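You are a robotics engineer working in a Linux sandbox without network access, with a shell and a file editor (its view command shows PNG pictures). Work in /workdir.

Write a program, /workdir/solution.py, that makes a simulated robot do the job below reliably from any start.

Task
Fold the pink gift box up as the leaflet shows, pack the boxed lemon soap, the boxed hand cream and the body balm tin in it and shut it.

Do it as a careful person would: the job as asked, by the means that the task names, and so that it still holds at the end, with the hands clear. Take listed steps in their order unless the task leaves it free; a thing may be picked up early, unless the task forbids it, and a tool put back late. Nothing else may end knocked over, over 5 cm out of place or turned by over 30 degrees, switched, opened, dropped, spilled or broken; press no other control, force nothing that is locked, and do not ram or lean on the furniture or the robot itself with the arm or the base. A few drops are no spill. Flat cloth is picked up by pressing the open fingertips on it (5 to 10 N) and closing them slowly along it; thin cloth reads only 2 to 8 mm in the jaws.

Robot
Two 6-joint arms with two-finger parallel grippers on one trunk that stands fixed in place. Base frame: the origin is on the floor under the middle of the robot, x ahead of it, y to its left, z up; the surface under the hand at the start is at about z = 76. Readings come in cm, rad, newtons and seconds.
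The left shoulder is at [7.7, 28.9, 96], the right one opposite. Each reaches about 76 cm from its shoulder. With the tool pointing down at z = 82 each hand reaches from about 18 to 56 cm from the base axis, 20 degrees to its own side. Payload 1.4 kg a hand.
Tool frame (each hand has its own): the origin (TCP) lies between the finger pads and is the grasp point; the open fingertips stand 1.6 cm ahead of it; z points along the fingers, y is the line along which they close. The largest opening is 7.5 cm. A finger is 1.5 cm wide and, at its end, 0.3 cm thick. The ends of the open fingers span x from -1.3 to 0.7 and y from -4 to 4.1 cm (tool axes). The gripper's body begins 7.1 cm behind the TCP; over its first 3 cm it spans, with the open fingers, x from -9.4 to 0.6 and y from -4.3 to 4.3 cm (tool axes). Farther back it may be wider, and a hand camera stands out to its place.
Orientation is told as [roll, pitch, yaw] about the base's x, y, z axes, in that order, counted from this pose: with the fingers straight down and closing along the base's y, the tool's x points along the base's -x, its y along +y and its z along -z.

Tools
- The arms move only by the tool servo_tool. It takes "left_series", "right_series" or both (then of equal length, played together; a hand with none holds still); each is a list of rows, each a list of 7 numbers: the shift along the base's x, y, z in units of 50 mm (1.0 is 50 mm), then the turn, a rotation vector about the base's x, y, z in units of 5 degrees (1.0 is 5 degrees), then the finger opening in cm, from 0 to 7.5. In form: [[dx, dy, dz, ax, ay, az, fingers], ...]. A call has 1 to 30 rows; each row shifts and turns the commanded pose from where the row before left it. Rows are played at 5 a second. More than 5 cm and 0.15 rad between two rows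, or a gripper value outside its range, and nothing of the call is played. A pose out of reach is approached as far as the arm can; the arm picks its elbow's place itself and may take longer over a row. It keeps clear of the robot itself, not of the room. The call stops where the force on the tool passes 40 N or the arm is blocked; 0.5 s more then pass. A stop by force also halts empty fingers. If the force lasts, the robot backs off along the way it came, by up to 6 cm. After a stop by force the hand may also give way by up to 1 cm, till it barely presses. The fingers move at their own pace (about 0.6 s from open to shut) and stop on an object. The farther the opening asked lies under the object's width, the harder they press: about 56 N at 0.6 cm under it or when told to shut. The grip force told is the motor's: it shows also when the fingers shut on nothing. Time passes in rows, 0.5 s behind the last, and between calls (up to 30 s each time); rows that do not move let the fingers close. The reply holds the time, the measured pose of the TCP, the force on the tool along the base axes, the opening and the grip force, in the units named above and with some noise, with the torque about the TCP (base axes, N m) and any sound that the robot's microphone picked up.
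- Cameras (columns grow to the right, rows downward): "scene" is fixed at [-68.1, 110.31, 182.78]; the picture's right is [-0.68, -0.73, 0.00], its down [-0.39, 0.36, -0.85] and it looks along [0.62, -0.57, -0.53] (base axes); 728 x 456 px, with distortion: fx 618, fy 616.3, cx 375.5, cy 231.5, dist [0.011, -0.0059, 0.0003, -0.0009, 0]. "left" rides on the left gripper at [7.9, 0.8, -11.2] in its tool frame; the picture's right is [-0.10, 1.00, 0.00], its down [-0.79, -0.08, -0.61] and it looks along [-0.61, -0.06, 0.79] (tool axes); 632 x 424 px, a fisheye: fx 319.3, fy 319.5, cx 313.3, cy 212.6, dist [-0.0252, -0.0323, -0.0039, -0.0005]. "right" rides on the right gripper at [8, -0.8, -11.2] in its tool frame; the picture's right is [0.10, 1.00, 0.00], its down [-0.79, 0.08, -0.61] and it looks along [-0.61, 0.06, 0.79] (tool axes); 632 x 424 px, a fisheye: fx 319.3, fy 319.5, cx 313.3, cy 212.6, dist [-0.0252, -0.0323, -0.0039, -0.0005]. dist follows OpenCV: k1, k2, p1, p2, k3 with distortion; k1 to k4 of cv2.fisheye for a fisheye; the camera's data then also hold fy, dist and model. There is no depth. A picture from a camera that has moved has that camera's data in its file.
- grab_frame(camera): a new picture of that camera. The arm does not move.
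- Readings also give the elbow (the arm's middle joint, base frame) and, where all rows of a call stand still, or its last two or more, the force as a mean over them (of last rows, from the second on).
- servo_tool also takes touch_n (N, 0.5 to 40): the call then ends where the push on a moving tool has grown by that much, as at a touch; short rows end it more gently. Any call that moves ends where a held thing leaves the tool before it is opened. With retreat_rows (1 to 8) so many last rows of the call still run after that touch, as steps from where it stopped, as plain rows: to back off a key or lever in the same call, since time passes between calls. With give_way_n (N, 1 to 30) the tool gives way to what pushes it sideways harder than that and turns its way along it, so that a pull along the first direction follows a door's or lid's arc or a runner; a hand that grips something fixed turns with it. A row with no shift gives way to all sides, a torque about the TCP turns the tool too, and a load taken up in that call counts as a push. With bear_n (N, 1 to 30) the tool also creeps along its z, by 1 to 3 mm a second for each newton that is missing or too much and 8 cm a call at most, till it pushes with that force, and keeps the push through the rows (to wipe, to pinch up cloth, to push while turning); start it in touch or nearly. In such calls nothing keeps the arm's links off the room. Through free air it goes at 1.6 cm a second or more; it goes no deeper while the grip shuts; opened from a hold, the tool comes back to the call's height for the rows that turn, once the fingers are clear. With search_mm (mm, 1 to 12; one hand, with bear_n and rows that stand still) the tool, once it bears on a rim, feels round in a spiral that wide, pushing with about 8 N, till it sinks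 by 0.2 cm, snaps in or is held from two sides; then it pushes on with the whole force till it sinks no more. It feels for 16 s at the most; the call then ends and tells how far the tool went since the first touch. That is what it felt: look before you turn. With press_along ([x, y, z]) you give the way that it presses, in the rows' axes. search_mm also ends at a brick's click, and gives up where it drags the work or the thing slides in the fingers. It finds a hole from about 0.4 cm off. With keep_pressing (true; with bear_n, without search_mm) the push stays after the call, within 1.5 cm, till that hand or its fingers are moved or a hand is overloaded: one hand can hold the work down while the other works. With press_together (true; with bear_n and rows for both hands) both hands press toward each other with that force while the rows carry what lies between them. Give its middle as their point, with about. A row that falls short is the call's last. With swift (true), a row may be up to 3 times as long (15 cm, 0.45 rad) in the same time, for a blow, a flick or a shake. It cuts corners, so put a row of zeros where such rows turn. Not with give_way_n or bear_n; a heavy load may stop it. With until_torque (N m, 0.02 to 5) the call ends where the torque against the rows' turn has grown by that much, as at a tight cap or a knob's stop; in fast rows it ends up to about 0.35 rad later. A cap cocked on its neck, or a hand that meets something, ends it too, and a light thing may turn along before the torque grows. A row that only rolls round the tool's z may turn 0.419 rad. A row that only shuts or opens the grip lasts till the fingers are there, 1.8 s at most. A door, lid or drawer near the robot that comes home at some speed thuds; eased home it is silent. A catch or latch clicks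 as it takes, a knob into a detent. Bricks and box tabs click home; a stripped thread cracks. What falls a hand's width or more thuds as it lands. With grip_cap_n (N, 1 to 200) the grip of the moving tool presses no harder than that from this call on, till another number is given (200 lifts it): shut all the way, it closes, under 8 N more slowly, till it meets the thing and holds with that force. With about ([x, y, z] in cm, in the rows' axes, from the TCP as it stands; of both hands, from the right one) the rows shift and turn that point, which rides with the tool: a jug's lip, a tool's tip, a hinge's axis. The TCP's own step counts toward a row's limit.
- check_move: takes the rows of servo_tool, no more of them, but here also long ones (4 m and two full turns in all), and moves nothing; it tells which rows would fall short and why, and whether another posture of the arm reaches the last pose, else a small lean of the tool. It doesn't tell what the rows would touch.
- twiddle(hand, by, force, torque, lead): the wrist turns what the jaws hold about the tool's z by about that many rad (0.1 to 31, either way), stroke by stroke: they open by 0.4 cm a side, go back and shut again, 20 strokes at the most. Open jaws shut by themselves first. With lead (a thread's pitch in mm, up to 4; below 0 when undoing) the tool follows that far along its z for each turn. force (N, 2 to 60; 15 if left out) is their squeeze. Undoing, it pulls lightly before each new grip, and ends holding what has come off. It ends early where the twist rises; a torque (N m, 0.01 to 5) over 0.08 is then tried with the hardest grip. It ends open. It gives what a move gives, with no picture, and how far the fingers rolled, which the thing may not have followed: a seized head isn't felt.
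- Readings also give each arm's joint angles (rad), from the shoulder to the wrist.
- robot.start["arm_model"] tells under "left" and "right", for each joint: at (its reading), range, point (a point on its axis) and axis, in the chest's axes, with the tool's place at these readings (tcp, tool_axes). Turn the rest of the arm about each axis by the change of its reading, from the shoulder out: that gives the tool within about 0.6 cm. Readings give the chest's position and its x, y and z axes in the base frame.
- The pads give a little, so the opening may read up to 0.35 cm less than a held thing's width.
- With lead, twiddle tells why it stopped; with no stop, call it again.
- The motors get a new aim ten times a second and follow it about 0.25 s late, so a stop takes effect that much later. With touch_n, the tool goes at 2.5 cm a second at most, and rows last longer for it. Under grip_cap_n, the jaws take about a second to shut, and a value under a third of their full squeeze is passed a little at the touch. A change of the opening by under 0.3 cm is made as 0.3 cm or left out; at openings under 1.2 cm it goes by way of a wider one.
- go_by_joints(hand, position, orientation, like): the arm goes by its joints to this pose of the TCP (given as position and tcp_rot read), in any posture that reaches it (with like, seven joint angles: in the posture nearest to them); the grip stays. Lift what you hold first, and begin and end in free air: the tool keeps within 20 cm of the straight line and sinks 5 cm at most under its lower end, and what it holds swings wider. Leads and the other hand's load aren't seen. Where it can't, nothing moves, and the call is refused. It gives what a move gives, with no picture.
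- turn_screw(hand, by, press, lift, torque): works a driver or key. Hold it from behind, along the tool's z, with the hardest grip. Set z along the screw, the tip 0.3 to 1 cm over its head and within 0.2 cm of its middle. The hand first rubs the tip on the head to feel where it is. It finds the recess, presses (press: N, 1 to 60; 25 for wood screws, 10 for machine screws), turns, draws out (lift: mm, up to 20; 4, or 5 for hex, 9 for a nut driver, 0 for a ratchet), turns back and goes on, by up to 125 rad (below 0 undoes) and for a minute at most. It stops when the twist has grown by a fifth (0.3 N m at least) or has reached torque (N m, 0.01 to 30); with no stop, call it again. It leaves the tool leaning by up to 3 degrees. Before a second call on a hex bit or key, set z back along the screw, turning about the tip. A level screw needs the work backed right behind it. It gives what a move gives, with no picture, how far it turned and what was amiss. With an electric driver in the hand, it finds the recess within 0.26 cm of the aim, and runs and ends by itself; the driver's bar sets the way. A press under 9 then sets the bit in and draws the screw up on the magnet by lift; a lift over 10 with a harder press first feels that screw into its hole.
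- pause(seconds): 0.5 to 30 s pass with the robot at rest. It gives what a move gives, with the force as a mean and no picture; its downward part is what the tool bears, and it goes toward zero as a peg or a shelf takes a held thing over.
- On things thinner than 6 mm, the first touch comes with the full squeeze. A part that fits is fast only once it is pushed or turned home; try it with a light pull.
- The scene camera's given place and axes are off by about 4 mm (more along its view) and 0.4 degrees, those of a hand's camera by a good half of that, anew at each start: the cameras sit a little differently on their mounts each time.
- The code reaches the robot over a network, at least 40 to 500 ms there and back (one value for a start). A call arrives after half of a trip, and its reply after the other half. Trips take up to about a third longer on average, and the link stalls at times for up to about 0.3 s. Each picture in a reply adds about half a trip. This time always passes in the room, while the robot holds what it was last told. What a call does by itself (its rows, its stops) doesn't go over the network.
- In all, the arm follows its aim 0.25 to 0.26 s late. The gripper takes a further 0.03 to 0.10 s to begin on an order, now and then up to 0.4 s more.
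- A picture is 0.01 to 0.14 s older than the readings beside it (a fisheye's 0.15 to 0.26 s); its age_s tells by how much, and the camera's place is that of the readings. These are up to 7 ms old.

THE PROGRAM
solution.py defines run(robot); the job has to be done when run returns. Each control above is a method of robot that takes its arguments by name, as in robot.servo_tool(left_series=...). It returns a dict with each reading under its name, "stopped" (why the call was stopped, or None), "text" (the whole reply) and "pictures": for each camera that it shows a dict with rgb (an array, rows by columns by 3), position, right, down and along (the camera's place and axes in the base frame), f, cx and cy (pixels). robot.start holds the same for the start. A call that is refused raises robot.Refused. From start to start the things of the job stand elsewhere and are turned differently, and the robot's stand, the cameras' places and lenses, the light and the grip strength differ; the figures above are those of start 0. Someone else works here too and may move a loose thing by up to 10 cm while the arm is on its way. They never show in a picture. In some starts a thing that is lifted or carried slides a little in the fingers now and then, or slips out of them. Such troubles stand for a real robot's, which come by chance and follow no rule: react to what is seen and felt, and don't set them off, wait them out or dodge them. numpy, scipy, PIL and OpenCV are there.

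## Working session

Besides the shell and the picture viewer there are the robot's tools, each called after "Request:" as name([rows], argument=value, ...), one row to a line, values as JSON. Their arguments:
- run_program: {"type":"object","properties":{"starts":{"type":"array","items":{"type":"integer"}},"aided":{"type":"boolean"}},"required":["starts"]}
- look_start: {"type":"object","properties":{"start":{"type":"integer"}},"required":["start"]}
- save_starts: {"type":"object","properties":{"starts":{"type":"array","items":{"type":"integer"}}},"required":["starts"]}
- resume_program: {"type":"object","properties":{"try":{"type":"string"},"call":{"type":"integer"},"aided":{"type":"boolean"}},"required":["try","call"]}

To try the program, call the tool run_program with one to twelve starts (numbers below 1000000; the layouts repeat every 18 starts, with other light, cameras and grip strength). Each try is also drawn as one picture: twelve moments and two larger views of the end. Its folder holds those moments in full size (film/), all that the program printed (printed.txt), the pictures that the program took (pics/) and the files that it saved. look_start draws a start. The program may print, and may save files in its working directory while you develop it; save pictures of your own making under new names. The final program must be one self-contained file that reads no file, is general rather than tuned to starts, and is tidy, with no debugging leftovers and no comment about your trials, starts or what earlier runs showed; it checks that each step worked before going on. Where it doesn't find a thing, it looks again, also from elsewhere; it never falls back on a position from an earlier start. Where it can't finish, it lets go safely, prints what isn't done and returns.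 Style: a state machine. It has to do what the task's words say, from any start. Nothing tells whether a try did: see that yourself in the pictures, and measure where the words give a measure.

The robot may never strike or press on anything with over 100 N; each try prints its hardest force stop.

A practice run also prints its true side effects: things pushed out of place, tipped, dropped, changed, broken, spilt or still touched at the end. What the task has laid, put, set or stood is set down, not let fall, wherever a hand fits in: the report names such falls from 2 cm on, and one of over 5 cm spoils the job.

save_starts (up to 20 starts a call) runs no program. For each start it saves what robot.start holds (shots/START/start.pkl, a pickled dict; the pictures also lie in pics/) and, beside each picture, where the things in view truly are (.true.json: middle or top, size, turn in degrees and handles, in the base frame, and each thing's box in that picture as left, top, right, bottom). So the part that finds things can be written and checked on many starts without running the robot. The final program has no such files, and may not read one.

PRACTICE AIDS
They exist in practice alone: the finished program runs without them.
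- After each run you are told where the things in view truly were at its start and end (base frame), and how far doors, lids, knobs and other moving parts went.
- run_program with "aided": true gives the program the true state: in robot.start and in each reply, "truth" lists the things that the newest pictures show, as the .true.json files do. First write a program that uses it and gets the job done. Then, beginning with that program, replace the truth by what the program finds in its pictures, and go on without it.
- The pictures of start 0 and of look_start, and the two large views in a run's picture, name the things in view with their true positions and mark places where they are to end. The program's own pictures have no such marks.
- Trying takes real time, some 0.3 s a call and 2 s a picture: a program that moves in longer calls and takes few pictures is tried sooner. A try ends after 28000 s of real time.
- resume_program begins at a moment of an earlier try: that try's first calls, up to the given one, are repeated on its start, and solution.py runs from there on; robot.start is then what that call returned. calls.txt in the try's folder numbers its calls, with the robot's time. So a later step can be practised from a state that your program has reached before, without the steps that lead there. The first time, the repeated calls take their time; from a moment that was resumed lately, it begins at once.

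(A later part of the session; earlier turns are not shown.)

```bash
cd /workdir; cat src/a_geom.py src/b_box.py
```

```text
"""Fold the pink gift box as its leaflet shows, pack the three toiletries and shut the lid.

Lengths are in cm. The box's own axes are u (away from the robot), v (to the box's front)
and z (up from the table). A hand's place is the point between its fingertips.
"""
import copy
import functools
import itertools
from typing import NamedTuple

import cv2
import numpy as np
from scipy.ndimage import map_coordinates
from scipy.optimize import least_squares
from scipy.spatial.transform import Rotation

rad, deg, norm = np.radians, np.degrees, np.linalg.norm
U, V, UP = np.eye(3)
ZERO = np.zeros(3)
TABLE = 76.0
LEFT, RIGHT = HANDS = ('left', 'right')
SCENE = 'scene'
SIDE = {LEFT: 1., RIGHT: -1.}
OTHER = {LEFT: RIGHT, RIGHT: LEFT}


class Setback(Exception):
    """A step did not go as it should have."""


# ---------------------------------------------------------------- geometry

def vec(*values):
    return np.array(values, float)


def unit(v):
    return v / (norm(v, axis=-1, keepdims=True) + 1e-12)


def turn(rotvec):
    return cv2.Rodrigues(np.asarray(rotvec, float))[0]


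def rotvec(R):
    return Rotation.from_matrix(R).as_rotvec()


def rx(a):
    c, s = np.cos(a), np.sin(a)
    return np.array([[1, 0, 0], [0, c, -s], [0, s, c]])


def ry(a):
    c, s = np.cos(a), np.sin(a)
    return np.array([[c, 0, s], [0, 1, 0], [-s, 0, c]])


def rz(a):
    c, s = np.cos(a), np.sin(a)
    return np.array([[c, -s, 0], [s, c, 0], [0, 0, 1]])


def wrap(a):
    return (a + np.pi) % (2 * np.pi) - np.pi


def polar(first, second, degrees):
    """The direction that is turned from the first one toward the second."""
    return np.cos(rad(degrees)) * first + np.sin(rad(degrees)) * second


def segment_distance(points, a, b):
    t = np.clip((points - a) @ (b - a) / ((b - a) @ (b - a)), 0, 1)
    return norm(points - a - t[:, None] * (b - a), axis=1)


# ---------------------------------------------------------------- the arms' build

DOWN = np.diag([-1., 1, -1])
TIP = vec(0, 0, 1.66)
LIMITS = np.array([[-2.583, 3.019], [-1.536, 2.059], [0.035, 3.054],
                   [-1.536, 1.536], [0.035, 3.107], [-2.059, 2.059]])
STIFFNESS = vec(80, 80, 80, 10, 10, 10)
UPPER_ARM, FOREARM, FOREARM_KINK = 26.4, np.hypot(24.5, 6), np.arctan2(6, 24.5)
LINK_WEIGHTS = vec(1.4, 1, .45, .4, .65) * 9.81


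def hand(yaw=0, lean_u=0, lean_v=0):
    """Tool axes: fingers down, turned by yaw, then tipped toward +v and +u (degrees)."""
    return ry(-rad(lean_u)) @ rx(rad(lean_v)) @ rz(rad(yaw)) @ DOWN


def forward(h, q):
    """Fingertips, tool axes, and each joint's place and axis, for joint angles q."""
    s = SIDE[h]
    base, Ra = vec(6, 30 * s, 96), rz(-s * q[0])
    shoulder, Rb = base + 2 * Ra[:, 0], Ra @ ry(q[1])
    elbow, Rc = shoulder + UPPER_ARM * Rb[:, 2], Rb @ ry(q[2] - np.pi / 2)
    wrist, Rd = elbow + Rc @ vec(24.5, 0, 6), Rc @ ry(q[3] - np.pi / 2)
    palm, Re = wrist - 7.4 * Rd[:, 2], Rd @ rx(s * (q[4] - np.pi / 2))
    R = Re @ rz(s * q[5]) @ DOWN
    places = np.array([base, shoulder, elbow, wrist, palm, palm])
    axes = np.array([-s * UP, Ra[:, 1], Ra[:, 1], Ra[:, 1], s * Rd[:, 0], s * Re[:, 2]])
    return palm + R @ (vec(4.4, 0, 16.63) + TIP), R, places, axes


def inverse(h, tip, R):
    """Joint angles for a pose, and the margin (rad) to the nearest limit; below 0 is out of reach."""
    s = SIDE[h]
    palm = tip - R @ (vec(4.4, 0, 16.63) + TIP) - vec(6, 30 * s, 96)
    azimuth = np.arctan2(palm[1], palm[0])
    z = rz(-azimuth) @ R[:, 2]
    sideways, pitch = np.arcsin(np.clip(z[1], -1, 1)), np.arctan2(-z[0], -z[2])
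    out, up = np.hypot(palm[0], palm[1]) - 2 + 7.4 * np.sin(pitch), palm[2] + 7.4 * np.cos(pitch)
    span = np.hypot(out, up)
    bend = np.arccos(np.clip((span ** 2 - UPPER_ARM ** 2 - FOREARM ** 2) / (2 * UPPER_ARM * FOREARM), -1, 1))
    q1 = np.arctan2(out, up) - np.arctan2(FOREARM * np.sin(bend), UPPER_ARM + FOREARM * np.cos(bend))
    q2 = bend + FOREARM_KINK
    roll = (rz(azimuth) @ ry(pitch) @ rx(sideways)).T @ R @ DOWN
    q = vec(-s * azimuth, q1, q2, wrap(pitch + np.pi - q1 - q2), np.pi / 2 + s * sideways,
            s * np.arctan2(roll[1, 0], roll[0, 0]))
    return q, min(joint_margin(q), (UPPER_ARM + FOREARM - span) / 10)


def joint_margin(q):
    return min((q - LIMITS[:, 0]).min(), (LIMITS[:, 1] - q).min())


def gravity_torque(h, q):
    _, R, P, axes = forward(h, q)
    middles = np.vstack([(P[1:4] + P[2:5]) / 2, P[4] + 3 * R[:, 2], P[4] + 8 * R[:, 2] + R[:, 0]])
    torque = np.zeros(6)
    for i in range(1, 6):
        lever = LINK_WEIGHTS[i - 1:] @ (middles[i - 1:] - P[i]) / 100
        torque[i] = lever[0] * axes[i, 1] - lever[1] * axes[i, 0]
    return torque


def hand_distance(points, opening):
    """Signed distance of points (tool axes, from the fingertips) to the fingers, body and camera."""
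    def solid(*faces):
        faces = np.array(faces)
        return norm(np.maximum(faces, 0), axis=0) + np.minimum(faces.max(0), 0)

    top = np.maximum
    x, wide, back = points[..., 0], np.abs(points[..., 1]), -points[..., 2]
    y = wide - opening / 2
    return np.min([
        solid(top(-back, back - 3), top(x - .67 - .06 * back, (-.54 - .73 * back - x) / 1.24),
              top(-y, y - .27 - .13 * back)),
        solid(top(3 - back, back - 8), top(x - 1, top((2.37 - 1.7 * back - x) / 1.97, -9.2 - x)),
              top(-y, top((y + .6 - .42 * back) / 1.08, y - 2.3))),
        solid(top(7.6 - back, back - 10.8), top(x - .7, -9.4 - x), wide - 4.4),
        solid(top(10 - back, back - 22), np.hypot(x + 4.4, wide) - 3.3),
        solid(top(11.3 - back, back - 17), top(x - 10.8, -x), wide - 2.6)], axis=0)


def hand_corners(opening):
    """Corners of the hand's outline, in tool axes from the fingertips."""
    rings = ((0, (-.54, .67), opening / 2 + .27), (3, (-2.8, .9), opening / 2 + .66),
             (7, (-9.3, 1), opening / 2 + 2.3), (10.8, (-9.4, .7), 4.4),
             (11.3, (6, 10.8), 2.6), (17, (-7.7, 3, 10.8), 2.6))
    return np.array([(x, s * y, -back) for back, xs, y in rings for x in xs for s in (-1, 1)])


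def arm_balls(h, q, opening):
    """Balls (x, y, z, radius) that roughly cover an arm and its hand."""
    tip, R, P, _ = forward(h, q)
    links = [np.c_[np.linspace(a, b, 8), np.full(8, 4.)] for a, b in zip(P[1:4], P[2:5])]
    fingers = [(x, s * (opening / 2 + y), z, r) for s in (-1, 1)
               for x, y, z, r in ((0, 0, -.7, 1), (-.8, 0, -2.7, 1.9), (-1.3, .3, -5, 2.6), (-4.5, .3, -6, 2.6))]
    parts = np.array(fingers + [(x, y, -9, 3.3) for x in (-1.8, -6.8) for y in (-2.2, 2.2)]
                     + [(-4.4, 0, -14, 4), (3, 0, -15, 2), (8.5, 0, -13.5, 3)])
    return np.vstack(links + [np.c_[parts[:, :3] @ R.T + tip, parts[:, 3]]])


# ---------------------------------------------------------------- the box

HALF_CARD = 0.135
SIDE_CREASE, WALL_CREASE, EAR_CREASE, WING_CREASE = 9.15, 8.68, 8.35, 8.7
SIDE_HEIGHT, WALL, WALL_TOP, INNER_WALL, LID = 5.14, 5.12, 0.7, 4.9, 16.27
FAR, NEAR, FRONT, BACK = 1, -1, 1, -1


def side_name(su):
    return ('far' if su == FAR else 'near') + ' side'


def ear_name(su, sv):
    return ('far' if su == FAR else 'near') + (' front' if sv == FRONT else ' back') + ' ear'


def wing_name(su):
    return ('far' if su == FAR else 'near') + ' wing'


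def blank_panels():
    """name: (parent, a point of its crease, the way out from the crease, outline) on the flat blank."""
    def mirrored(*half):
        return np.array(half + tuple((-u, v) for u, v in half[::-1]))

    panels = {
        'base': (None, ZERO, V, mirrored((9.15, -8.68), (9.15, 8.68))),
        'front wall': ('base', 8.68 * V, V, mirrored((9.33, 8.68), (9.33, 13.78))),
        'wall top': ('front wall', 13.78 * V, V, mirrored((8.9, 13.78), (8.9, 14.48))),
        'inner wall': ('wall top', 14.48 * V, V, mirrored((8.9, 14.48), (8.63, 19.38))),
        'back wall': ('base', -8.68 * V, -V, mirrored((9.17, -13.83), (9.17, -8.68))),
        'lid': ('back wall', -13.83 * V, -V, mirrored((8.7, -30.1), (8.7, -13.83))),
        'flap': ('lid', -30.1 * V, -V, mirrored((7.03, -34.3), (8.24, -30.1)))}
    side = np.array([(9.15, -8.35), (14.29, -8.35), (14.29, 8.35), (9.15, 8.35)])
    ear = np.array([(9.5, 8.35), (14.12, 8.35), (14.12, 12.2), (13.1, 14.28), (9.5, 14.28)])
    wing = np.array([(8.7, -14.5), (10.33, -15.15), (11.85, -16.87), (13, -19.2), (13, -27.78), (8.7, -29.43)])
    for su in (FAR, NEAR):
        panels[side_name(su)] = ('base', SIDE_CREASE * su * U, su * U, side * [su, 1])
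        for sv in (FRONT, BACK):
            panels[ear_name(su, sv)] = (side_name(su), EAR_CREASE * sv * V, sv * V, ear * [su, sv])
        panels[wing_name(su)] = ('lid', WING_CREASE * su * U, su * U, wing * [su, 1])
    return panels


class Blank:
    """The die-cut card: its panels, and points sampled over their faces and along their rims."""

    def __init__(self):
        self.panels = blank_panels()
        self.names = list(self.panels)
        count = len(self.names)
        self.parent = [p and self.names.index(p) for p, *_ in self.panels.values()]
        self.crease = np.array([p[1] for p in self.panels.values()])
        self.axis = np.cross([p[2] for p in self.panels.values()], UP)
        self.carried = np.eye(count)
        for i in range(1, count):
            self.carried[i] += self.carried[self.parent[i]]
        self.sides = np.zeros((count, 6, 3))
        rims = []
        for i, (*_, outline) in enumerate(self.panels.values()):
            for k, (a, b) in enumerate(zip(outline, np.roll(outline, -1, 0))):
                length, along = norm(b - a), unit(b - a)
                out = vec(along[1], -along[0])
                out *= np.sign(out @ (a - outline.mean(0)))
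                self.sides[i, k] = *out, -out @ a
                rims += [(i, *(a + t * along), 0, *out, 0) for t in np.arange(.45, length - .3, .55)]
        rims = np.array(rims)
        rims = rims[(rims[:, 2] < 19) | (np.abs(np.abs(rims[:, 1]) - 5) > 2)]  # not at the two tabs
        self.rim_panel, self.rim, self.rim_out = rims[:, 0].astype(int), rims[:, 1:4], rims[:, 4:]
        self.rim_cut = ~self.covering(self.rim + .05 * self.rim_out).any(1)
        grid = np.array([(u, v, 0) for u in np.arange(-14, 14.1, 1.4) for v in np.arange(-34, 19.5, 1.4)])
        inside, self.face_panel = np.nonzero(self.covering(grid))
        self.face = grid[inside]

    def covering(self, points):
        """Which panels cover each point of the flat blank."""
        return (np.einsum('pkj,nj->npk', self.sides[..., :2], points[:, :2]) + self.sides[..., 2] <= 0).all(2)


BLANK = Blank()
BOX_SIZE = 2 + len(BLANK.names)


def crease_index(name):
    return 2 + BLANK.names.index(name)


class Box:
    """The box for one state: x, y, its turn and the angle of each crease; tilt is about its front edge."""

    def __init__(self, state, tilt=0.):
        self.state, self.tilt = state[:BOX_SIZE].copy(), tilt
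        self.place, self.axes = np.r_[state[:2], TABLE], rz(state[2])

    def __getitem__(self, name):
        return deg(self.state[crease_index(name)])

    def world(self, points):
        return self.place + np.asarray(points, float) @ self.axes.T

    def local(self, points):
        return (points - self.place) @ self.axes

    def frames(self):
        """Each panel's turn and shift from the flat blank to the robot's base frame."""
        R, t = [self.axes @ rx(-rad(self.tilt))], [self.world(tilted(self.tilt, HALF_CARD * UP))]
        for i, angle in enumerate(self.state[3:], 1):
            fold, up = turn(angle * BLANK.axis[i]), BLANK.parent[i]
            R.append(R[up] @ fold)
            t.append(t[up] + R[up] @ (BLANK.crease[i] - fold @ BLANK.crease[i]))
        return np.array(R), np.array(t)

    def surface(self, rims=False):
        """Points on the card."""
        points, panel = BLANK.face, BLANK.face_panel
        if rims:
            points, panel = np.vstack([points, BLANK.rim[::2]]), np.r_[panel, BLANK.rim_panel[::2]]
        R, t = self.frames()
        return np.einsum('nij,nj->ni', R[panel], points) + t[panel]


def tilted(degrees, point):
    """A point of the box when that is tipped up about its lower front edge."""
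    edge = (WALL_CREASE + HALF_CARD) * V
    return edge + rx(-rad(degrees)) @ (point - edge)


def first_hits(frames, origin, points):
    """Where the ray from the origin through each point meets each panel (1 is at the point)."""
    R, t = frames
    start = np.einsum('pji,pj->pi', R, origin - t)
    ray = np.einsum('pji,nj->npi', R, points - origin)
    reach = -start[:, 2] / np.where(np.abs(ray[..., 2]) < 1e-9, 1e-9, ray[..., 2])
    spot = start[:, :2] + reach[..., None] * ray[..., :2]
    inside = (np.einsum('pkj,npj->npk', BLANK.sides[..., :2], spot) + BLANK.sides[..., 2] <= .02).all(2)
    return np.where(inside & (reach > 0), reach, np.inf)


# ---------------------------------------------------------------- what is believed

# An arm's errors: each joint's offset, its flex under load and its play; then its camera's seat.
OFFSET, FLEX, PLAY, SEAT = slice(0, 6), slice(6, 12), slice(12, 18), slice(18, 24)
ARM_MEAN = np.r_[np.zeros(6), rad([0, .05, .08, .5, .5, .5]), np.zeros(12)]
ARM_SPREAD = np.r_[rad([2, 2, 2, 3, 3, 3]), rad([.02, .05, .1, .4, .4, .3]), rad([.2, .15, .15, .3, .3, .3]),
                   .22, .2, .25, rad([.22, .22, .22])]
SCENE_SPREAD = np.r_[.5, .5, .5, rad([.4, .4, .4])]
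PART = {LEFT: BOX_SIZE + np.arange(24), RIGHT: BOX_SIZE + 24 + np.arange(24), SCENE: BOX_SIZE + 48 + np.arange(6)}


class Belief:
    """One Gaussian over the box's state and the errors of both arms and of the scene camera."""

    def __init__(self):
        self.state = np.r_[np.zeros(BOX_SIZE), ARM_MEAN, ARM_MEAN, np.zeros(6)]
        spread = np.r_[3, 3, .1, np.full(BOX_SIZE - 3, .002), ARM_SPREAD, ARM_SPREAD, SCENE_SPREAD]
        self.cov, self.tilt = np.diag(spread ** 2), 0.

    @property
    def box(self):
        return Box(self.state, self.tilt)

    def spread(self, name):
        return deg(np.sqrt(self.cov[crease_index(name), crease_index(name)]))

    def reset(self, index, value, spread):
        self.state[index] = value
        self.cov[index], self.cov[:, index] = 0, 0
        self.cov[index, index] = np.square(spread)

    def measure(self, index, value, cov):
        gain = self.cov[:, index] @ np.linalg.inv(self.cov[np.ix_(index, index)] + cov)
        self.state, self.cov = self.state + gain @ (value - self.state[index]), self.cov - gain @ self.cov[index]

    def expect(self, name, angle=None, spread=2.):
        """Say at what angle a crease should now stand, and how sure that is (degrees)."""
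        self.reset(crease_index(name), rad(self.box[name] if angle is None else angle), rad(spread))

    def loosen(self, shift=.6, degrees=2., creases=1.):
        """The box has been handled and may have given way by so much."""
        bent = np.abs(self.state[3:BOX_SIZE]) > rad(2)
        index = np.arange(BOX_SIZE)
        self.cov[index, index] += np.r_[shift, shift, rad(degrees), rad(creases) * (bent + .1)] ** 2

    def fade(self, h, kept):
        """An arm has moved, so less is known of its play."""
        index = PART[h][PLAY]
        self.state[index] *= kept
        self.cov[index] *= kept
        self.cov[:, index] *= kept
        self.cov[index, index] += (1 - kept ** 2) * ARM_SPREAD[PLAY] ** 2
```

```bash
cd /workdir; cat src/c_vision.py
```

```text
# ---------------------------------------------------------------- pictures

def camera_pose(picture):
    a, _, b = np.linalg.svd(np.array([picture['right'], picture['down'], picture['along']]).T)
    return np.array(picture['position'], float), a @ b


def white_balance(picture):
    """Channel gains that make the light, colourless surfaces of a picture grey."""
    rgb = cv2.blur(picture['rgb'], (5, 5)).reshape(-1, 3) + 1.
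    grey = rgb[(np.ptp(rgb, axis=1) < .2 * rgb.max(1)) & (rgb.min(1) > 70) & (rgb.max(1) < 245)]
    return 1 / np.median(grey / grey.mean(1, keepdims=True), axis=0) if len(grey) > 500 else np.ones(3)


def ramp(value, low, high):
    return np.clip((value - low) / (high - low), 0, 1)


class View:
    """A picture with its camera's pose, its colour channels and what the robot hides of it."""

    def __init__(self, camera, picture, gains, locate, state, balls):
        self.camera, self.picture, self.locate, self.balls = camera, picture, locate, balls
        self.place(state)
        self.rgb = picture['rgb'].astype(np.float32) * gains.astype(np.float32)
        self.light = self.rgb.sum(2) + 15
        self.red = self.rgb[..., 0] - self.rgb[..., 1]
        blue = cv2.GaussianBlur(self.rgb[..., 2] - self.rgb[..., 1], (0, 0), 1) / self.light
        self.pink = ramp(self.red / self.light, .035, .075) * ramp(blue, -.05, -.02)
        self.clear = np.zeros(self.light.shape, np.uint8)
        self.clear[3:-3, 3:-3] = 1

    def place(self, state):
        self.position, self.axes = self.locate(state[PART[self.camera]])

    def pose_slopes(self, state):
        """How the camera shifts and turns with each of its errors."""
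        errors = state[PART[self.camera]]
        poses = [self.locate(errors + step) for step in 1e-4 * np.eye(len(errors))]
        return np.array([np.r_[p - self.position, rotvec(R @ self.axes.T)] for p, R in poses]).T / 1e-4

    def blank_out(self, tip, R, opening):
        """Leave out the fisheye's dark corners and the hand that carries it."""
        rows, columns = np.indices(self.clear.shape)
        self.clear[np.hypot(columns - self.picture['cx'], rows - self.picture['cy']) > .98 * self.picture['f']] = 0
        finger = ([(-.54, 0, 0), (.67, 0, 0), (.67, .27, 0), (-2.8, 0, -3), (.9, .66, -3)],
                  [(-2.8, 0, -3), (.9, 0, -3), (.9, .66, -3), (-9, 0, -6.5), (1, 2, -6.5), (1, 0, -8), (1, 2, -8)])
        parts = [(np.array(p) + opening / 2 * V) * [1, s, 1] for p in finger for s in (-1, 1)]
        parts.append(np.array([(x, y, z) for x in (-9, .7) for y in (-4.8, 0, 4.8) for z in (-7.5, -14)]))
        mask = np.zeros_like(self.clear)
        for part in parts:
            cv2.fillConvexPoly(mask, cv2.convexHull(self.project(part @ R.T + tip).astype(np.int32)), 1)
        self.clear[cv2.dilate(mask, np.ones((11, 11), np.uint8)) > 0] = 0

    def project(self, points):
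        return project(self.picture, (points - self.position) @ self.axes)

    def slope(self, points, normals):
        """How fast each point's picture moves along its normal as the point moves along x, y, z."""
        at = self.project(points)
        return np.stack([((self.project(points + .01 * d) - at) * normals).sum(1) * 100 for d in np.eye(3)], 1)

    def sees(self, points):
        """Whether points are in the picture, with no part of the robot before them."""
        rays = points - self.position
        seen = (read(self.clear, self.project(points), 0) > 0) & (unit(rays) @ self.axes[:, 2] > .4)
        for ball in self.balls:
            middle = ball[:3] - self.position
            along = np.clip(rays @ middle / (rays ** 2).sum(1), 0, 1)
            seen &= norm(along[:, None] * rays - middle, axis=1) > ball[3]
        return seen


def project(picture, points):
    """Pixels of points given in the camera's axes."""
    k, (x, y, z) = picture['dist'], np.moveaxis(points, -1, 0)
    if picture['model'] == 'fisheye':
        r = np.maximum(np.hypot(x, y), 1e-9)
        angle = np.arctan2(r, z)
        t = np.minimum(angle, 1.25) ** 2
        gain = angle * (1 + t * (k[0] + t * (k[1] + t * (k[2] + t * k[3])))) / r
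        x, y = x * gain, y * gain
    else:
        x, y = x / np.maximum(z, 1e-3), y / np.maximum(z, 1e-3)
        t = np.minimum(x * x + y * y, 2)
        gain = 1 + t * (k[0] + t * (k[1] + t * k[4]))
        x, y = (x * gain + 2 * k[2] * x * y + k[3] * (t + 2 * x * x),
                y * gain + 2 * k[3] * x * y + k[2] * (t + 2 * y * y))
    return np.stack([picture['cx'] + picture['f'] * x, picture['cy'] + picture['fy'] * y], -1)


def read(channel, pixels, order=1):
    return map_coordinates(channel, [pixels[..., 1], pixels[..., 0]], order=order)


def search(views, points, weights, around, spans):
    """The x, y and turn within these spans at which a thing's points (z from the table) are the pinkest."""
    reach = np.ceil(np.abs(points[:, :2]).max() * 1.42 + max(spans[:2]))
    across = np.arange(-reach, reach + 1)
    levels, level = np.unique(np.round(points[:, 2]), return_inverse=True)
    grid = np.stack(np.meshgrid(across + around[0], across + around[1], levels + TABLE, indexing='ij'), -1)
    cells = grid.reshape(-1, 3)
    votes = sum((2 * read(v.pink, v.project(cells)) - 1) * v.sees(cells) for v in views).reshape(grid.shape[:3])
    shifts = np.array(list(itertools.product(*(range(-int(s), int(s) + 1) for s in spans[:2]))))
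    found = []
    for angle in around[2] + np.arange(-spans[2], spans[2] + .01, rad(3)):
        at = np.round((points @ rz(angle).T)[:, :2] + reach).astype(int) + shifts[:, None]
        scores = votes[at[..., 0], at[..., 1], level] @ weights
        found.append((scores.max() / np.abs(weights).sum(), *(around[:2] + shifts[scores.argmax()]), angle))
    score, *pose = max(found)
    return np.array(pose), score


def window_means(profiles, start, stop):
    """Means of each profile from start to stop (in samples, one pair a profile), about every sample."""
    sums = np.c_[np.zeros(len(profiles)), np.cumsum(profiles, 1)]
    at = np.arange(profiles.shape[1])[None]
    a, b = (np.clip(at + np.reshape(k, (-1, 1)), 0, profiles.shape[1]) + np.zeros((len(profiles), 1), int)
            for k in (start, np.add(stop, 1)))
    return (np.take_along_axis(sums, b, 1) - np.take_along_axis(sums, a, 1)) / np.maximum(b - a, 1)


def centroid_near(weights, offsets, best, reach):
    weights = np.maximum(weights, 0) * (np.abs(offsets - offsets[best][:, None]) <= reach)
    return (weights * offsets).sum(1) / (weights.sum(1) + 1e-9)


def find_edges(view, pixels, normals, ranges, strips, lined):
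    """Shift along each normal to where the pink ends or, if lined, to the grey strip of a cut edge."""
    offsets = np.arange(-np.ceil(ranges.max()) - 9, np.ceil(ranges.max()) + 9.1, .5)
    spots = pixels[:, None] + offsets[:, None] * normals[:, None]
    pink, red, light = read(view.pink, spots), read(view.red, spots), read(view.light, spots)
    half = np.clip(np.round(strips).astype(int), 1, 8)
    before, after = window_means(pink, -10, -2), window_means(pink, 2, 10)
    step = (before - after) * (window_means(light, 2 * half + 2, 2 * half + 8) > .6 * window_means(light, -10, -2))
    tint = red / (light + 1)
    flanks = np.minimum(window_means(tint, -half - 6, -half - 2), window_means(tint, half + 2, half + 6))
    groove = (flanks - window_means(tint, -half, half)) / np.maximum(flanks, .08) * (flanks > .065)
    score = np.where(lined[:, None], groove * 2.5, step)
    score *= (window_means(read(view.clear, spots, 0), -10, 10) > .99) & (np.abs(offsets) <= ranges[:, None])
    best = (np.minimum(score, 1.2) * (1 - .25 * (offsets / ranges[:, None]) ** 2)).argmax(1)
    rows = np.arange(len(best))
    shift = np.where(lined, centroid_near(flanks[rows, best][:, None] - tint, offsets, best, half[:, None] / 2 + 1),
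                     centroid_near(-np.gradient(red, axis=1), offsets, best, 2.5))
    return shift, score[rows, best] > .6


class Edges:
    """The rims of the card that a view should show: as an outline, or as a cut edge before more card."""

    def __init__(self, view, box):
        R, t = frames = box.frames()
        panel, cut = BLANK.rim_panel, BLANK.rim_cut
        point = np.einsum('nij,nj->ni', R[panel], BLANK.rim) + t[panel]
        out, face = np.einsum('nij,nj->ni', R[panel], BLANK.rim_out), R[panel, :, 2]
        along, ray, distance = np.cross(face, out), unit(point - view.position), norm(point - view.position, axis=1)
        across = np.cross(along, ray)
        fine = norm(across, axis=1) > .3
        across = unit(across) * np.where((across * out).sum(1) < 0, -1, 1)[:, None]
        pixel = distance / view.picture['f']
        strip = np.abs((face * across).sum(1)) * 2 * HALF_CARD / pixel * cut * ((out * ray).sum(1) < 0)
        hits = first_hits(frames, view.position, point)
        hits[np.arange(len(point)), panel] = np.inf
        bare = hits.min(1) > 1 - np.where(cut, .05, .35) / distance
        card = [np.isfinite(first_hits(frames, view.position, point + (k + np.sign(k) * strip / 2)[:, None]
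                                       * pixel[:, None] * across)).any(1) for k in (-5, 3, 7)]
        lined = card[0] & card[1] & (strip > 1)
        keep = fine & bare & (lined | card[0] & ~card[1] & ~card[2]) & view.sees(point)
        shift = np.where(cut[:, None], -np.sign((face * ray).sum(1))[:, None] * face, across)
        self.point = point = (point + HALF_CARD * shift * ~lined[:, None])[keep]
        self.strip, self.lined, self.carried = strip[keep], lined[keep], BLANK.carried[panel[keep]]
        self.pixel = view.project(point)
        tangent, outward = (view.project(point + .02 * way[keep]) - self.pixel for way in (along, across))
        self.normal = unit(tangent[:, ::-1] * [1, -1] + 1e-12)
        self.normal *= np.sign((self.normal * outward).sum(1))[:, None]
        pivots = np.einsum('pij,pj->pi', R, BLANK.crease) + t
        swing = np.cross(np.einsum('pij,pj->pi', R, BLANK.axis), point[:, None] - pivots)
        swing[:, 0] = np.cross(UP, point - box.place)
        self.motion = np.concatenate([np.broadcast_to([U, V], (len(point), 2, 3)), swing * self.carried[..., None]], 1)

    def slopes(self, view, state):
        """How far each edge moves in the picture with each number of the belief."""
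        slope, J = view.slope(self.point, self.normal), np.zeros((len(self.point), len(state)))
        J[:, :BOX_SIZE] = np.einsum('nkj,nj->nk', self.motion, slope)
        J[:, PART[view.camera]] = np.c_[-slope, np.cross(slope, self.point - view.position)] @ view.pose_slopes(state)
        return J


EDGE_NOISE = 1.5


class Fit:
    """A belief brought up to date with the edges that one view shows."""

    def __init__(self, view, prior):
        self.belief = belief = copy.deepcopy(prior)
        self.found = self.expected = np.zeros(len(BLANK.names))
        stiffness = np.linalg.inv(prior.cov)
        for scale in (1, 1, .6, .35, .2, .1, 0, 0):
            view.place(belief.state)
            edges = Edges(view, belief.box)
            if len(edges.point) < 15:
                break
            J = edges.slopes(view, belief.state)
            ranges = np.clip(2 * np.sqrt(np.abs((J @ (scale ** 2 * prior.cov + belief.cov) * J).sum(1))), 3, 45)
            shift, found = find_edges(view, edges.pixel, edges.normal, ranges, edges.strip, edges.lined)
            step = np.zeros(len(stiffness))
            for width in (1, .5, .25, .15, .1):
                weight = found / (1 + ((shift - J @ step) / np.maximum(width * ranges, .8)) ** 2) ** 2 / EDGE_NOISE ** 2
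                information = (J.T * weight) @ J + stiffness
                step = np.linalg.solve(information, (J.T * weight) @ shift - stiffness @ (belief.state - prior.state))
            belief.state, belief.cov = belief.state + step, np.linalg.inv(information)
            good = found & (np.abs(shift - J @ step) < 1.5)
            self.found, self.expected = good @ edges.carried, edges.carried.sum(0)
        self.surprise = (belief.state - prior.state) @ stiffness @ (belief.state - prior.state)
        self.share = self.found[0] / max(self.expected[0], 1)
        self.score = self.found[0] - .7 * (self.expected[0] - self.found[0]) - self.surprise / 2
        self.sound = self.found[0] >= 20 and self.share > .55 and self.surprise < 60


def fit_seat(pictures, seat):
    """The error of a hand camera's seat and its covariance, from the edges of the open fingers."""
    points, tangents, outs = [], [], []
    for mirror in (vec(1, 1, 1), vec(1, -1, 1)):
        for a, b, out, spots in (((.667, 4.02, -.13), (.854, 4.41, -3.16), V, np.linspace(.1, 1, 10)),
                                 ((-.544, 3.75, -.13), (-2.78, 3.75, -3.16), -U, np.linspace(.08, 1, 10)),
                                 ((.667, 3.75, -.13), (.667, 4.02, -.13), UP, (.35, .5, .65)),
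                                 ((.667, 3.75, -.13), (-.544, 3.75, -.13), UP, (.3, .5, .7))):
            a, b = mirror * a, mirror * b
            points += [a + t * (b - a) for t in spots]
            tangents, outs = tangents + [unit(b - a)] * len(spots), outs + [mirror * out] * len(spots)
    points, error, spread = np.array(points), np.zeros(6), ARM_SPREAD[SEAT]
    greys = [picture['rgb'].astype(np.float32).mean(2) for picture in pictures]

    def pixels(error, shift=ZERO):
        return project(pictures[0], (points + shift - seat[0] - error[:3]) @ turn(error[3:]) @ seat[1])

    for reach in (20, 14, 9, 6, 4, 4):
        at, offsets = pixels(error), np.arange(-reach, reach + .01, .25)
        normal = unit((pixels(error, .05 * np.array(tangents)) - at)[:, ::-1] * [1, -1])
        normal *= np.sign(((pixels(error, .05 * np.array(outs)) - at) * normal).sum(1))[:, None]
        profile = np.mean([read(grey, at[:, None] + offsets[:, None] * normal[:, None]) for grey in greys], 0)
        rise = np.maximum(profile[:, 4:] - profile[:, :-4], 0) ** 2
        seen = at + centroid_near(rise, offsets[2:-2], rise.argmax(1), 1.5)[:, None] * normal
        fit = least_squares(lambda e: np.r_[((pixels(e) - seen) * normal).sum(1) / .3, e / spread], error,
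                            loss='soft_l1', x_scale=spread)
        error = fit.x
    return error, np.linalg.inv(fit.jac.T @ fit.jac)
```

```bash
cd /workdir; cat src/d_robot.py
```

```text
# ---------------------------------------------------------------- the robot

OPEN, SHUT, FULL_GRIP = 7.5, 0., 200.
TRUNK = np.array([(x, y, z, 0) for x, z in ((16.4, 80), (16.4, 85), (13, 85), (9, 85)) for y in np.arange(-42, 43, 2.)])
JOINT_TRAVEL = vec(35, 35, 30, 22, 20, 8)
MOST_GIVE = rad([5, 7, 6, 13, 13, 13])


class Goal(NamedTuple):
    """A pose of the hand in the box's axes, the load that it is to exert there, and its opening."""
    at: np.ndarray
    R: np.ndarray
    force: np.ndarray = ZERO
    torque: np.ndarray = ZERO
    opening: float = None


class Arm:
    """One arm. Its joints are soft: the order leads the joints by the give that makes a force."""

    def __init__(self, bot, name):
        self.bot, self.name = bot, name
        start = bot.robot.start
        self.take(start)
        self.order, self.give, self.anchor = self.joints, np.zeros(6), self.joints
        self.opening, self.cap = OPEN, FULL_GRIP
        (tip, R, *_), (position, axes) = forward(name, self.joints), camera_pose(start['pictures'][name])
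        self.seat = R.T @ (position - tip), R.T @ axes

    def take(self, reply):
        R = Rotation.from_euler('xyz', reply[self.name + '_tcp_rot']).as_matrix() @ DOWN
        self.joints = inverse(self.name, reply[self.name + '_position'] + R @ TIP, R)[0]
        self.width, self.force = reply[self.name + '_grip_width'], np.array(reply[self.name + '_contact_force'])

    def error(self, q, give, errors=None):
        """How far the links stand from the motors' readings."""
        e = self.bot.belief.state[PART[self.name]] if errors is None else errors
        return e[OFFSET] + e[PLAY] + e[FLEX] * (gravity_torque(self.name, q) - STIFFNESS * give)

    def links(self):
        return self.joints + self.error(self.joints, self.order - self.joints)

    def aimed_links(self):
        return self.order - self.give + self.error(self.order - self.give, self.give)

    def order_for(self, links, give):
        order = links - self.error(links - self.error(links, give), give) + give
        if joint_margin(order) < .01:
            raise Setback(f'the {self.name} arm is at the end of a joint')
        return order

    def pose(self, pad=ZERO):
        """Where a spot of the hand is, and the hand's axes, in the box's axes."""
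        box, (tip, R, *_) = self.bot.box, forward(self.name, self.links())
        return box.local(tip + R @ pad), box.axes.T @ R

    def where(self, pad=ZERO):
        return self.pose(pad)[0]

    def solve(self, at, R, pad=ZERO, box=None):
        """Link angles and their margin for a pose in the box's axes."""
        box = box or self.bot.box
        return inverse(self.name, box.world(at - R @ pad), box.axes @ R)

    def way(self, goals, pad=ZERO, speed=1.5, spin=.1, give=None):
        """Rows of (order, give, opening) that take a spot of the hand straight from goal to goal."""
        box, rows = self.bot.box, []
        tip, R, *_ = forward(self.name, self.aimed_links())
        at, R, held, opening = box.local(tip + R @ pad), box.axes.T @ R, self.give, self.opening
        for goal in goals:
            _, _, places, axes = forward(self.name, self.solve(goal.at, goal.R, pad, box)[0])
            load = np.cross(axes, box.world(goal.at) - places) / 100 @ box.axes @ goal.force + axes @ box.axes @ goal.torque
            wanted = load / STIFFNESS if give is None else give
            swing, wide = rotvec(goal.R @ R.T), opening if goal.opening is None else goal.opening
            count = int(max(norm(goal.at - at) / speed, norm(swing) / spin + norm(wanted - held) / .04)) + 1
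            for t in np.arange(1, count + 1) / count:
                links, margin = self.solve(at + t * (goal.at - at), turn(t * swing) @ R, pad, box)
                if margin < 0:
                    raise Setback(f'a place is out of the {self.name} arm\'s reach')
                part = held + t * (wanted - held)
                rows.append((self.order_for(links, part), part, opening + t * (wide - opening)))
            at, R, held, opening = goal.at, goal.R, wanted, wide
        return rows

    def move(self, *goals, **manner):
        self.bot.play({self: self.way(goals, **manner)})

    def present_give(self):
        give = self.order - self.joints
        return give / max(1, np.abs(give / MOST_GIVE).max())

    def follow(self, *goals, pad=ZERO, speed=.7, tolerance=.2, repeats=3):
        """Go from goal to goal, each time making up for what the hand fell short by."""
        for i, goal in enumerate(goals + goals[-1:] * repeats):
            if i >= len(goals) and norm(self.where(pad) - goal.at) < tolerance:
                break
            self.move(goal, pad=pad, speed=speed, give=self.present_give())

    def grip(self, opening, cap=None, rows=4):
        """Work the fingers where they are; a cap on their force stays until it is changed."""
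        options = {} if cap in (None, self.cap) else {'grip_cap_n': cap}
        self.cap = cap or self.cap
        self.bot.play({self: [(self.order, self.give, opening)] * rows}, **options)

    def holds_card(self):
        return .1 < self.width < .6

    def rise(self, height, opening=None):
        at, R = self.pose()
        if at[2] < height:
            self.move(Goal(vec(*at[:2], height), R, opening=opening), speed=2.5)

    def fade(self, q):
        self.bot.belief.fade(self.name, min(.97, np.exp(-norm(q - self.anchor) / 1.2)))
        self.anchor = q

    def room(self, q, opening, balls):
        """The least gap between the arm and these balls, the table and its own shoulder."""
        tip, R, P, _ = forward(self.name, q)
        middles, radii, corners = balls[:, :3], balls[:, 3], hand_corners(opening) @ R.T + tip
        near = norm(middles - tip, axis=1) < 32
        return min((hand_distance((middles[near] - tip) @ R, opening) - radii[near]).min(initial=9),
                   (segment_distance(middles, P[2], P[3]) - radii).min() - 3.5,
                   (segment_distance(middles, P[3], P[4]) - radii).min() - 4,
                   corners[:, 2].min() - TABLE,
                   segment_distance(corners, P[0] - 12 * UP, P[1]).min() - 6,
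                   segment_distance(corners, P[1], P[2]).min() - 4)

    def route(self, start, end, opening, floor):
        """Postures from start to end between which the arm keeps clear of everything."""
        balls, chance = self.bot.obstacles(self), np.random.default_rng(0)
        ends = [(q, self.room(q, opening, balls)) for q in (start, end)]

        def free(a, b):
            for q in chance.permutation(np.linspace(a, b, int(np.abs(b - a) @ JOINT_TRAVEL / 2) + 2)):
                needed = min(2, *(gap - .3 + .1 * np.abs(q - at) @ JOINT_TRAVEL for at, gap in ends))
                if self.room(q, opening, balls) < needed or forward(self.name, q)[0][2] < TABLE + floor:
                    return False
            return True

        for attempt in range(2000):
            count = 0 if attempt == 0 else 1 + attempt % 2 * (attempt > 60)
            detour = [np.clip(start + t * (end - start) + chance.normal(0, min(.1 + attempt * .003, .6), 6),
                              LIMITS[:, 0] + .15, LIMITS[:, 1] - .15) for t in np.sort(chance.random(count))]
            postures = [start, *detour, end]
            if all(free(a, b) for a, b in zip(postures, postures[1:])):
                return postures
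        raise Setback(f'the {self.name} arm finds no free way')

    def fly_to(self, links, opening=None, floor=0.):
        """Go through free air to a posture, with the fingertips at least so far above the table."""
        opening, rest = self.opening if opening is None else opening, np.zeros(6)
        self.fade(links)
        postures = self.route(self.aimed_links(), links, max(opening, self.width), floor)
        rows = []
        for a, b in zip(postures, postures[1:]):
            count = int(max(np.abs(b - a) @ JOINT_TRAVEL / 4, np.abs(b - a).max() / .14)) + 1
            rows += [(self.order_for(q, rest), rest, opening) for q in np.linspace(a, b, count + 1)[1:]]
        self.bot.play({self: rows})

    def fly(self, at, R, pad=ZERO, opening=None, floor=0.):
        links, margin = self.solve(at, R, pad)
        if margin < .01:
            raise Setback(f'a place is out of the {self.name} arm\'s reach')
        self.fly_to(links, opening, floor)

    def camera_at(self, q, give, errors):
        tip, R, *_ = forward(self.name, q + self.error(q, give, errors))
        return tip + R @ (self.seat[0] + errors[SEAT][:3]), R @ turn(errors[SEAT][3:]) @ self.seat[1]


class Bot:
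    """Both arms, the cameras and what is believed about the box and the things around it."""

    def __init__(self, robot):
        self.robot, self.belief, self.heard = robot, Belief(), ''
        self.left, self.right = self.arms = Arm(self, LEFT), Arm(self, RIGHT)
        self.gains = {camera: white_balance(picture) for camera, picture in robot.start['pictures'].items()}
        self.things = {}

    @property
    def box(self):
        return self.belief.box

    def other(self, arm):
        return self.right if arm is self.left else self.left

    def obstacles(self, arm):
        card, other = self.box.surface(rims=True), self.other(arm)
        card = card[card[:, 2] > TABLE + .6]
        return np.vstack([np.c_[card, np.full(len(card), .15)], TRUNK, *self.things.values(),
                          arm_balls(other.name, other.links(), other.opening)])

    def play(self, ways, **options):
        """Play each arm's rows, those of two arms stretched to the same length."""
        length = max(map(len, ways.values()))
        orders, series, rows = {arm: arm.order for arm in ways}, {arm: [] for arm in ways}, {arm: [] for arm in ways}
        for i in range(1, length + 1):
            targets = {arm: way[-(-i * len(way) // length) - 1] for arm, way in ways.items()}
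            steps = [tool_step(arm.name, orders[arm], target[0]) for arm, target in targets.items()]
            count = int(max(max(norm(shift) / 4.5, norm(swing) / .135) for shift, swing in steps)) + 1
            for arm, (target, give, opening) in targets.items():
                for order in np.linspace(orders[arm], target, count + 1)[1:]:
                    shift, swing = tool_step(arm.name, orders[arm], order)
                    series[arm].append([*map(float, shift / 5), *map(float, deg(swing) / 5), float(opening)])
                    rows[arm].append((order, give, opening))
                    orders[arm] = order
        for i in range(0, max(map(len, series.values())), 30):
            reply = self.robot.servo_tool(**{arm.name + '_series': s[i:i + 30] for arm, s in series.items()}, **options)
            for arm in ways:
                arm.order, arm.give, arm.opening = rows[arm][i:i + 30][-1]
            self.take(reply)

    def take(self, reply):
        for arm in self.arms:
            arm.take(reply)
        self.heard += ' '.join(line for line in reply['text'].splitlines() if line.startswith('heard'))
        short = [arm for arm in self.arms if reply['stopped'] or f'{arm.name} hand out of reach' in reply['text']]
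        for arm in short:
            arm.order, arm.give = arm.joints, np.zeros(6)
        if short:
            raise Setback(reply['stopped'] or f'the {short[0].name} arm fell short')

    def wait(self, seconds):
        self.take(self.robot.pause(seconds=seconds))

    def view(self, camera, picture=None):
        picture = picture or self.robot.grab_frame(camera=camera)['pictures'][camera]
        position, axes = camera_pose(picture)
        if camera == SCENE:
            balls = np.vstack([arm_balls(arm.name, arm.links(), arm.opening) for arm in self.arms])
            return View(camera, picture, self.gains[camera], lambda e: (position + e[:3], turn(e[3:]) @ axes),
                        self.belief.state, balls)
        arm = self.left if camera == LEFT else self.right
        other, R = self.other(arm), axes @ arm.seat[1].T
        q = inverse(camera, position - R @ arm.seat[0], R)[0]
        arm.fade(q)
        view = View(camera, picture, self.gains[camera], functools.partial(arm.camera_at, q, arm.order - q),
                    self.belief.state, arm_balls(other.name, other.links(), other.opening))
        view.blank_out(*forward(camera, q + arm.error(q, arm.order - q))[:2], arm.width)
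        return view

    def look(self, view, *guesses):
        """Update the belief from a view, trying it also with each guess at crease angles."""
        priors = [copy.deepcopy(self.belief) for _ in range(1 + len(guesses))]
        for prior, guess in zip(priors[1:], guesses):
            for name, angle in guess.items():
                prior.expect(name, angle, 8)
        fit = max((Fit(view, prior) for prior in priors), key=lambda f: f.score)
        if fit.share < .75:
            view.place(self.belief.state)
            pose = self.seek([view], self.belief.state[:3], (12, 12, rad(24)))
            for prior in priors:
                prior.reset(np.arange(3), pose, (2, 2, .1))
            moved = max((Fit(view, prior) for prior in priors), key=lambda f: f.score)
            fit = moved if moved.score > fit.score + 25 else fit
        if fit.sound:
            self.belief = fit.belief
        view.place(self.belief.state)
        return fit

    def seek(self, views, around, spans):
        points = self.box.local(self.box.surface())
        return search(views, points, np.ones(len(points)), around, spans)[0]


def tool_step(h, a, b):
    """The shift of the tool centre point and the turn of the hand between two postures."""
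    (tip_a, R_a, *_), (tip_b, R_b, *_) = forward(h, a), forward(h, b)
    return tip_b - tip_a - (R_b - R_a) @ TIP, rotvec(R_b @ R_a.T)
```

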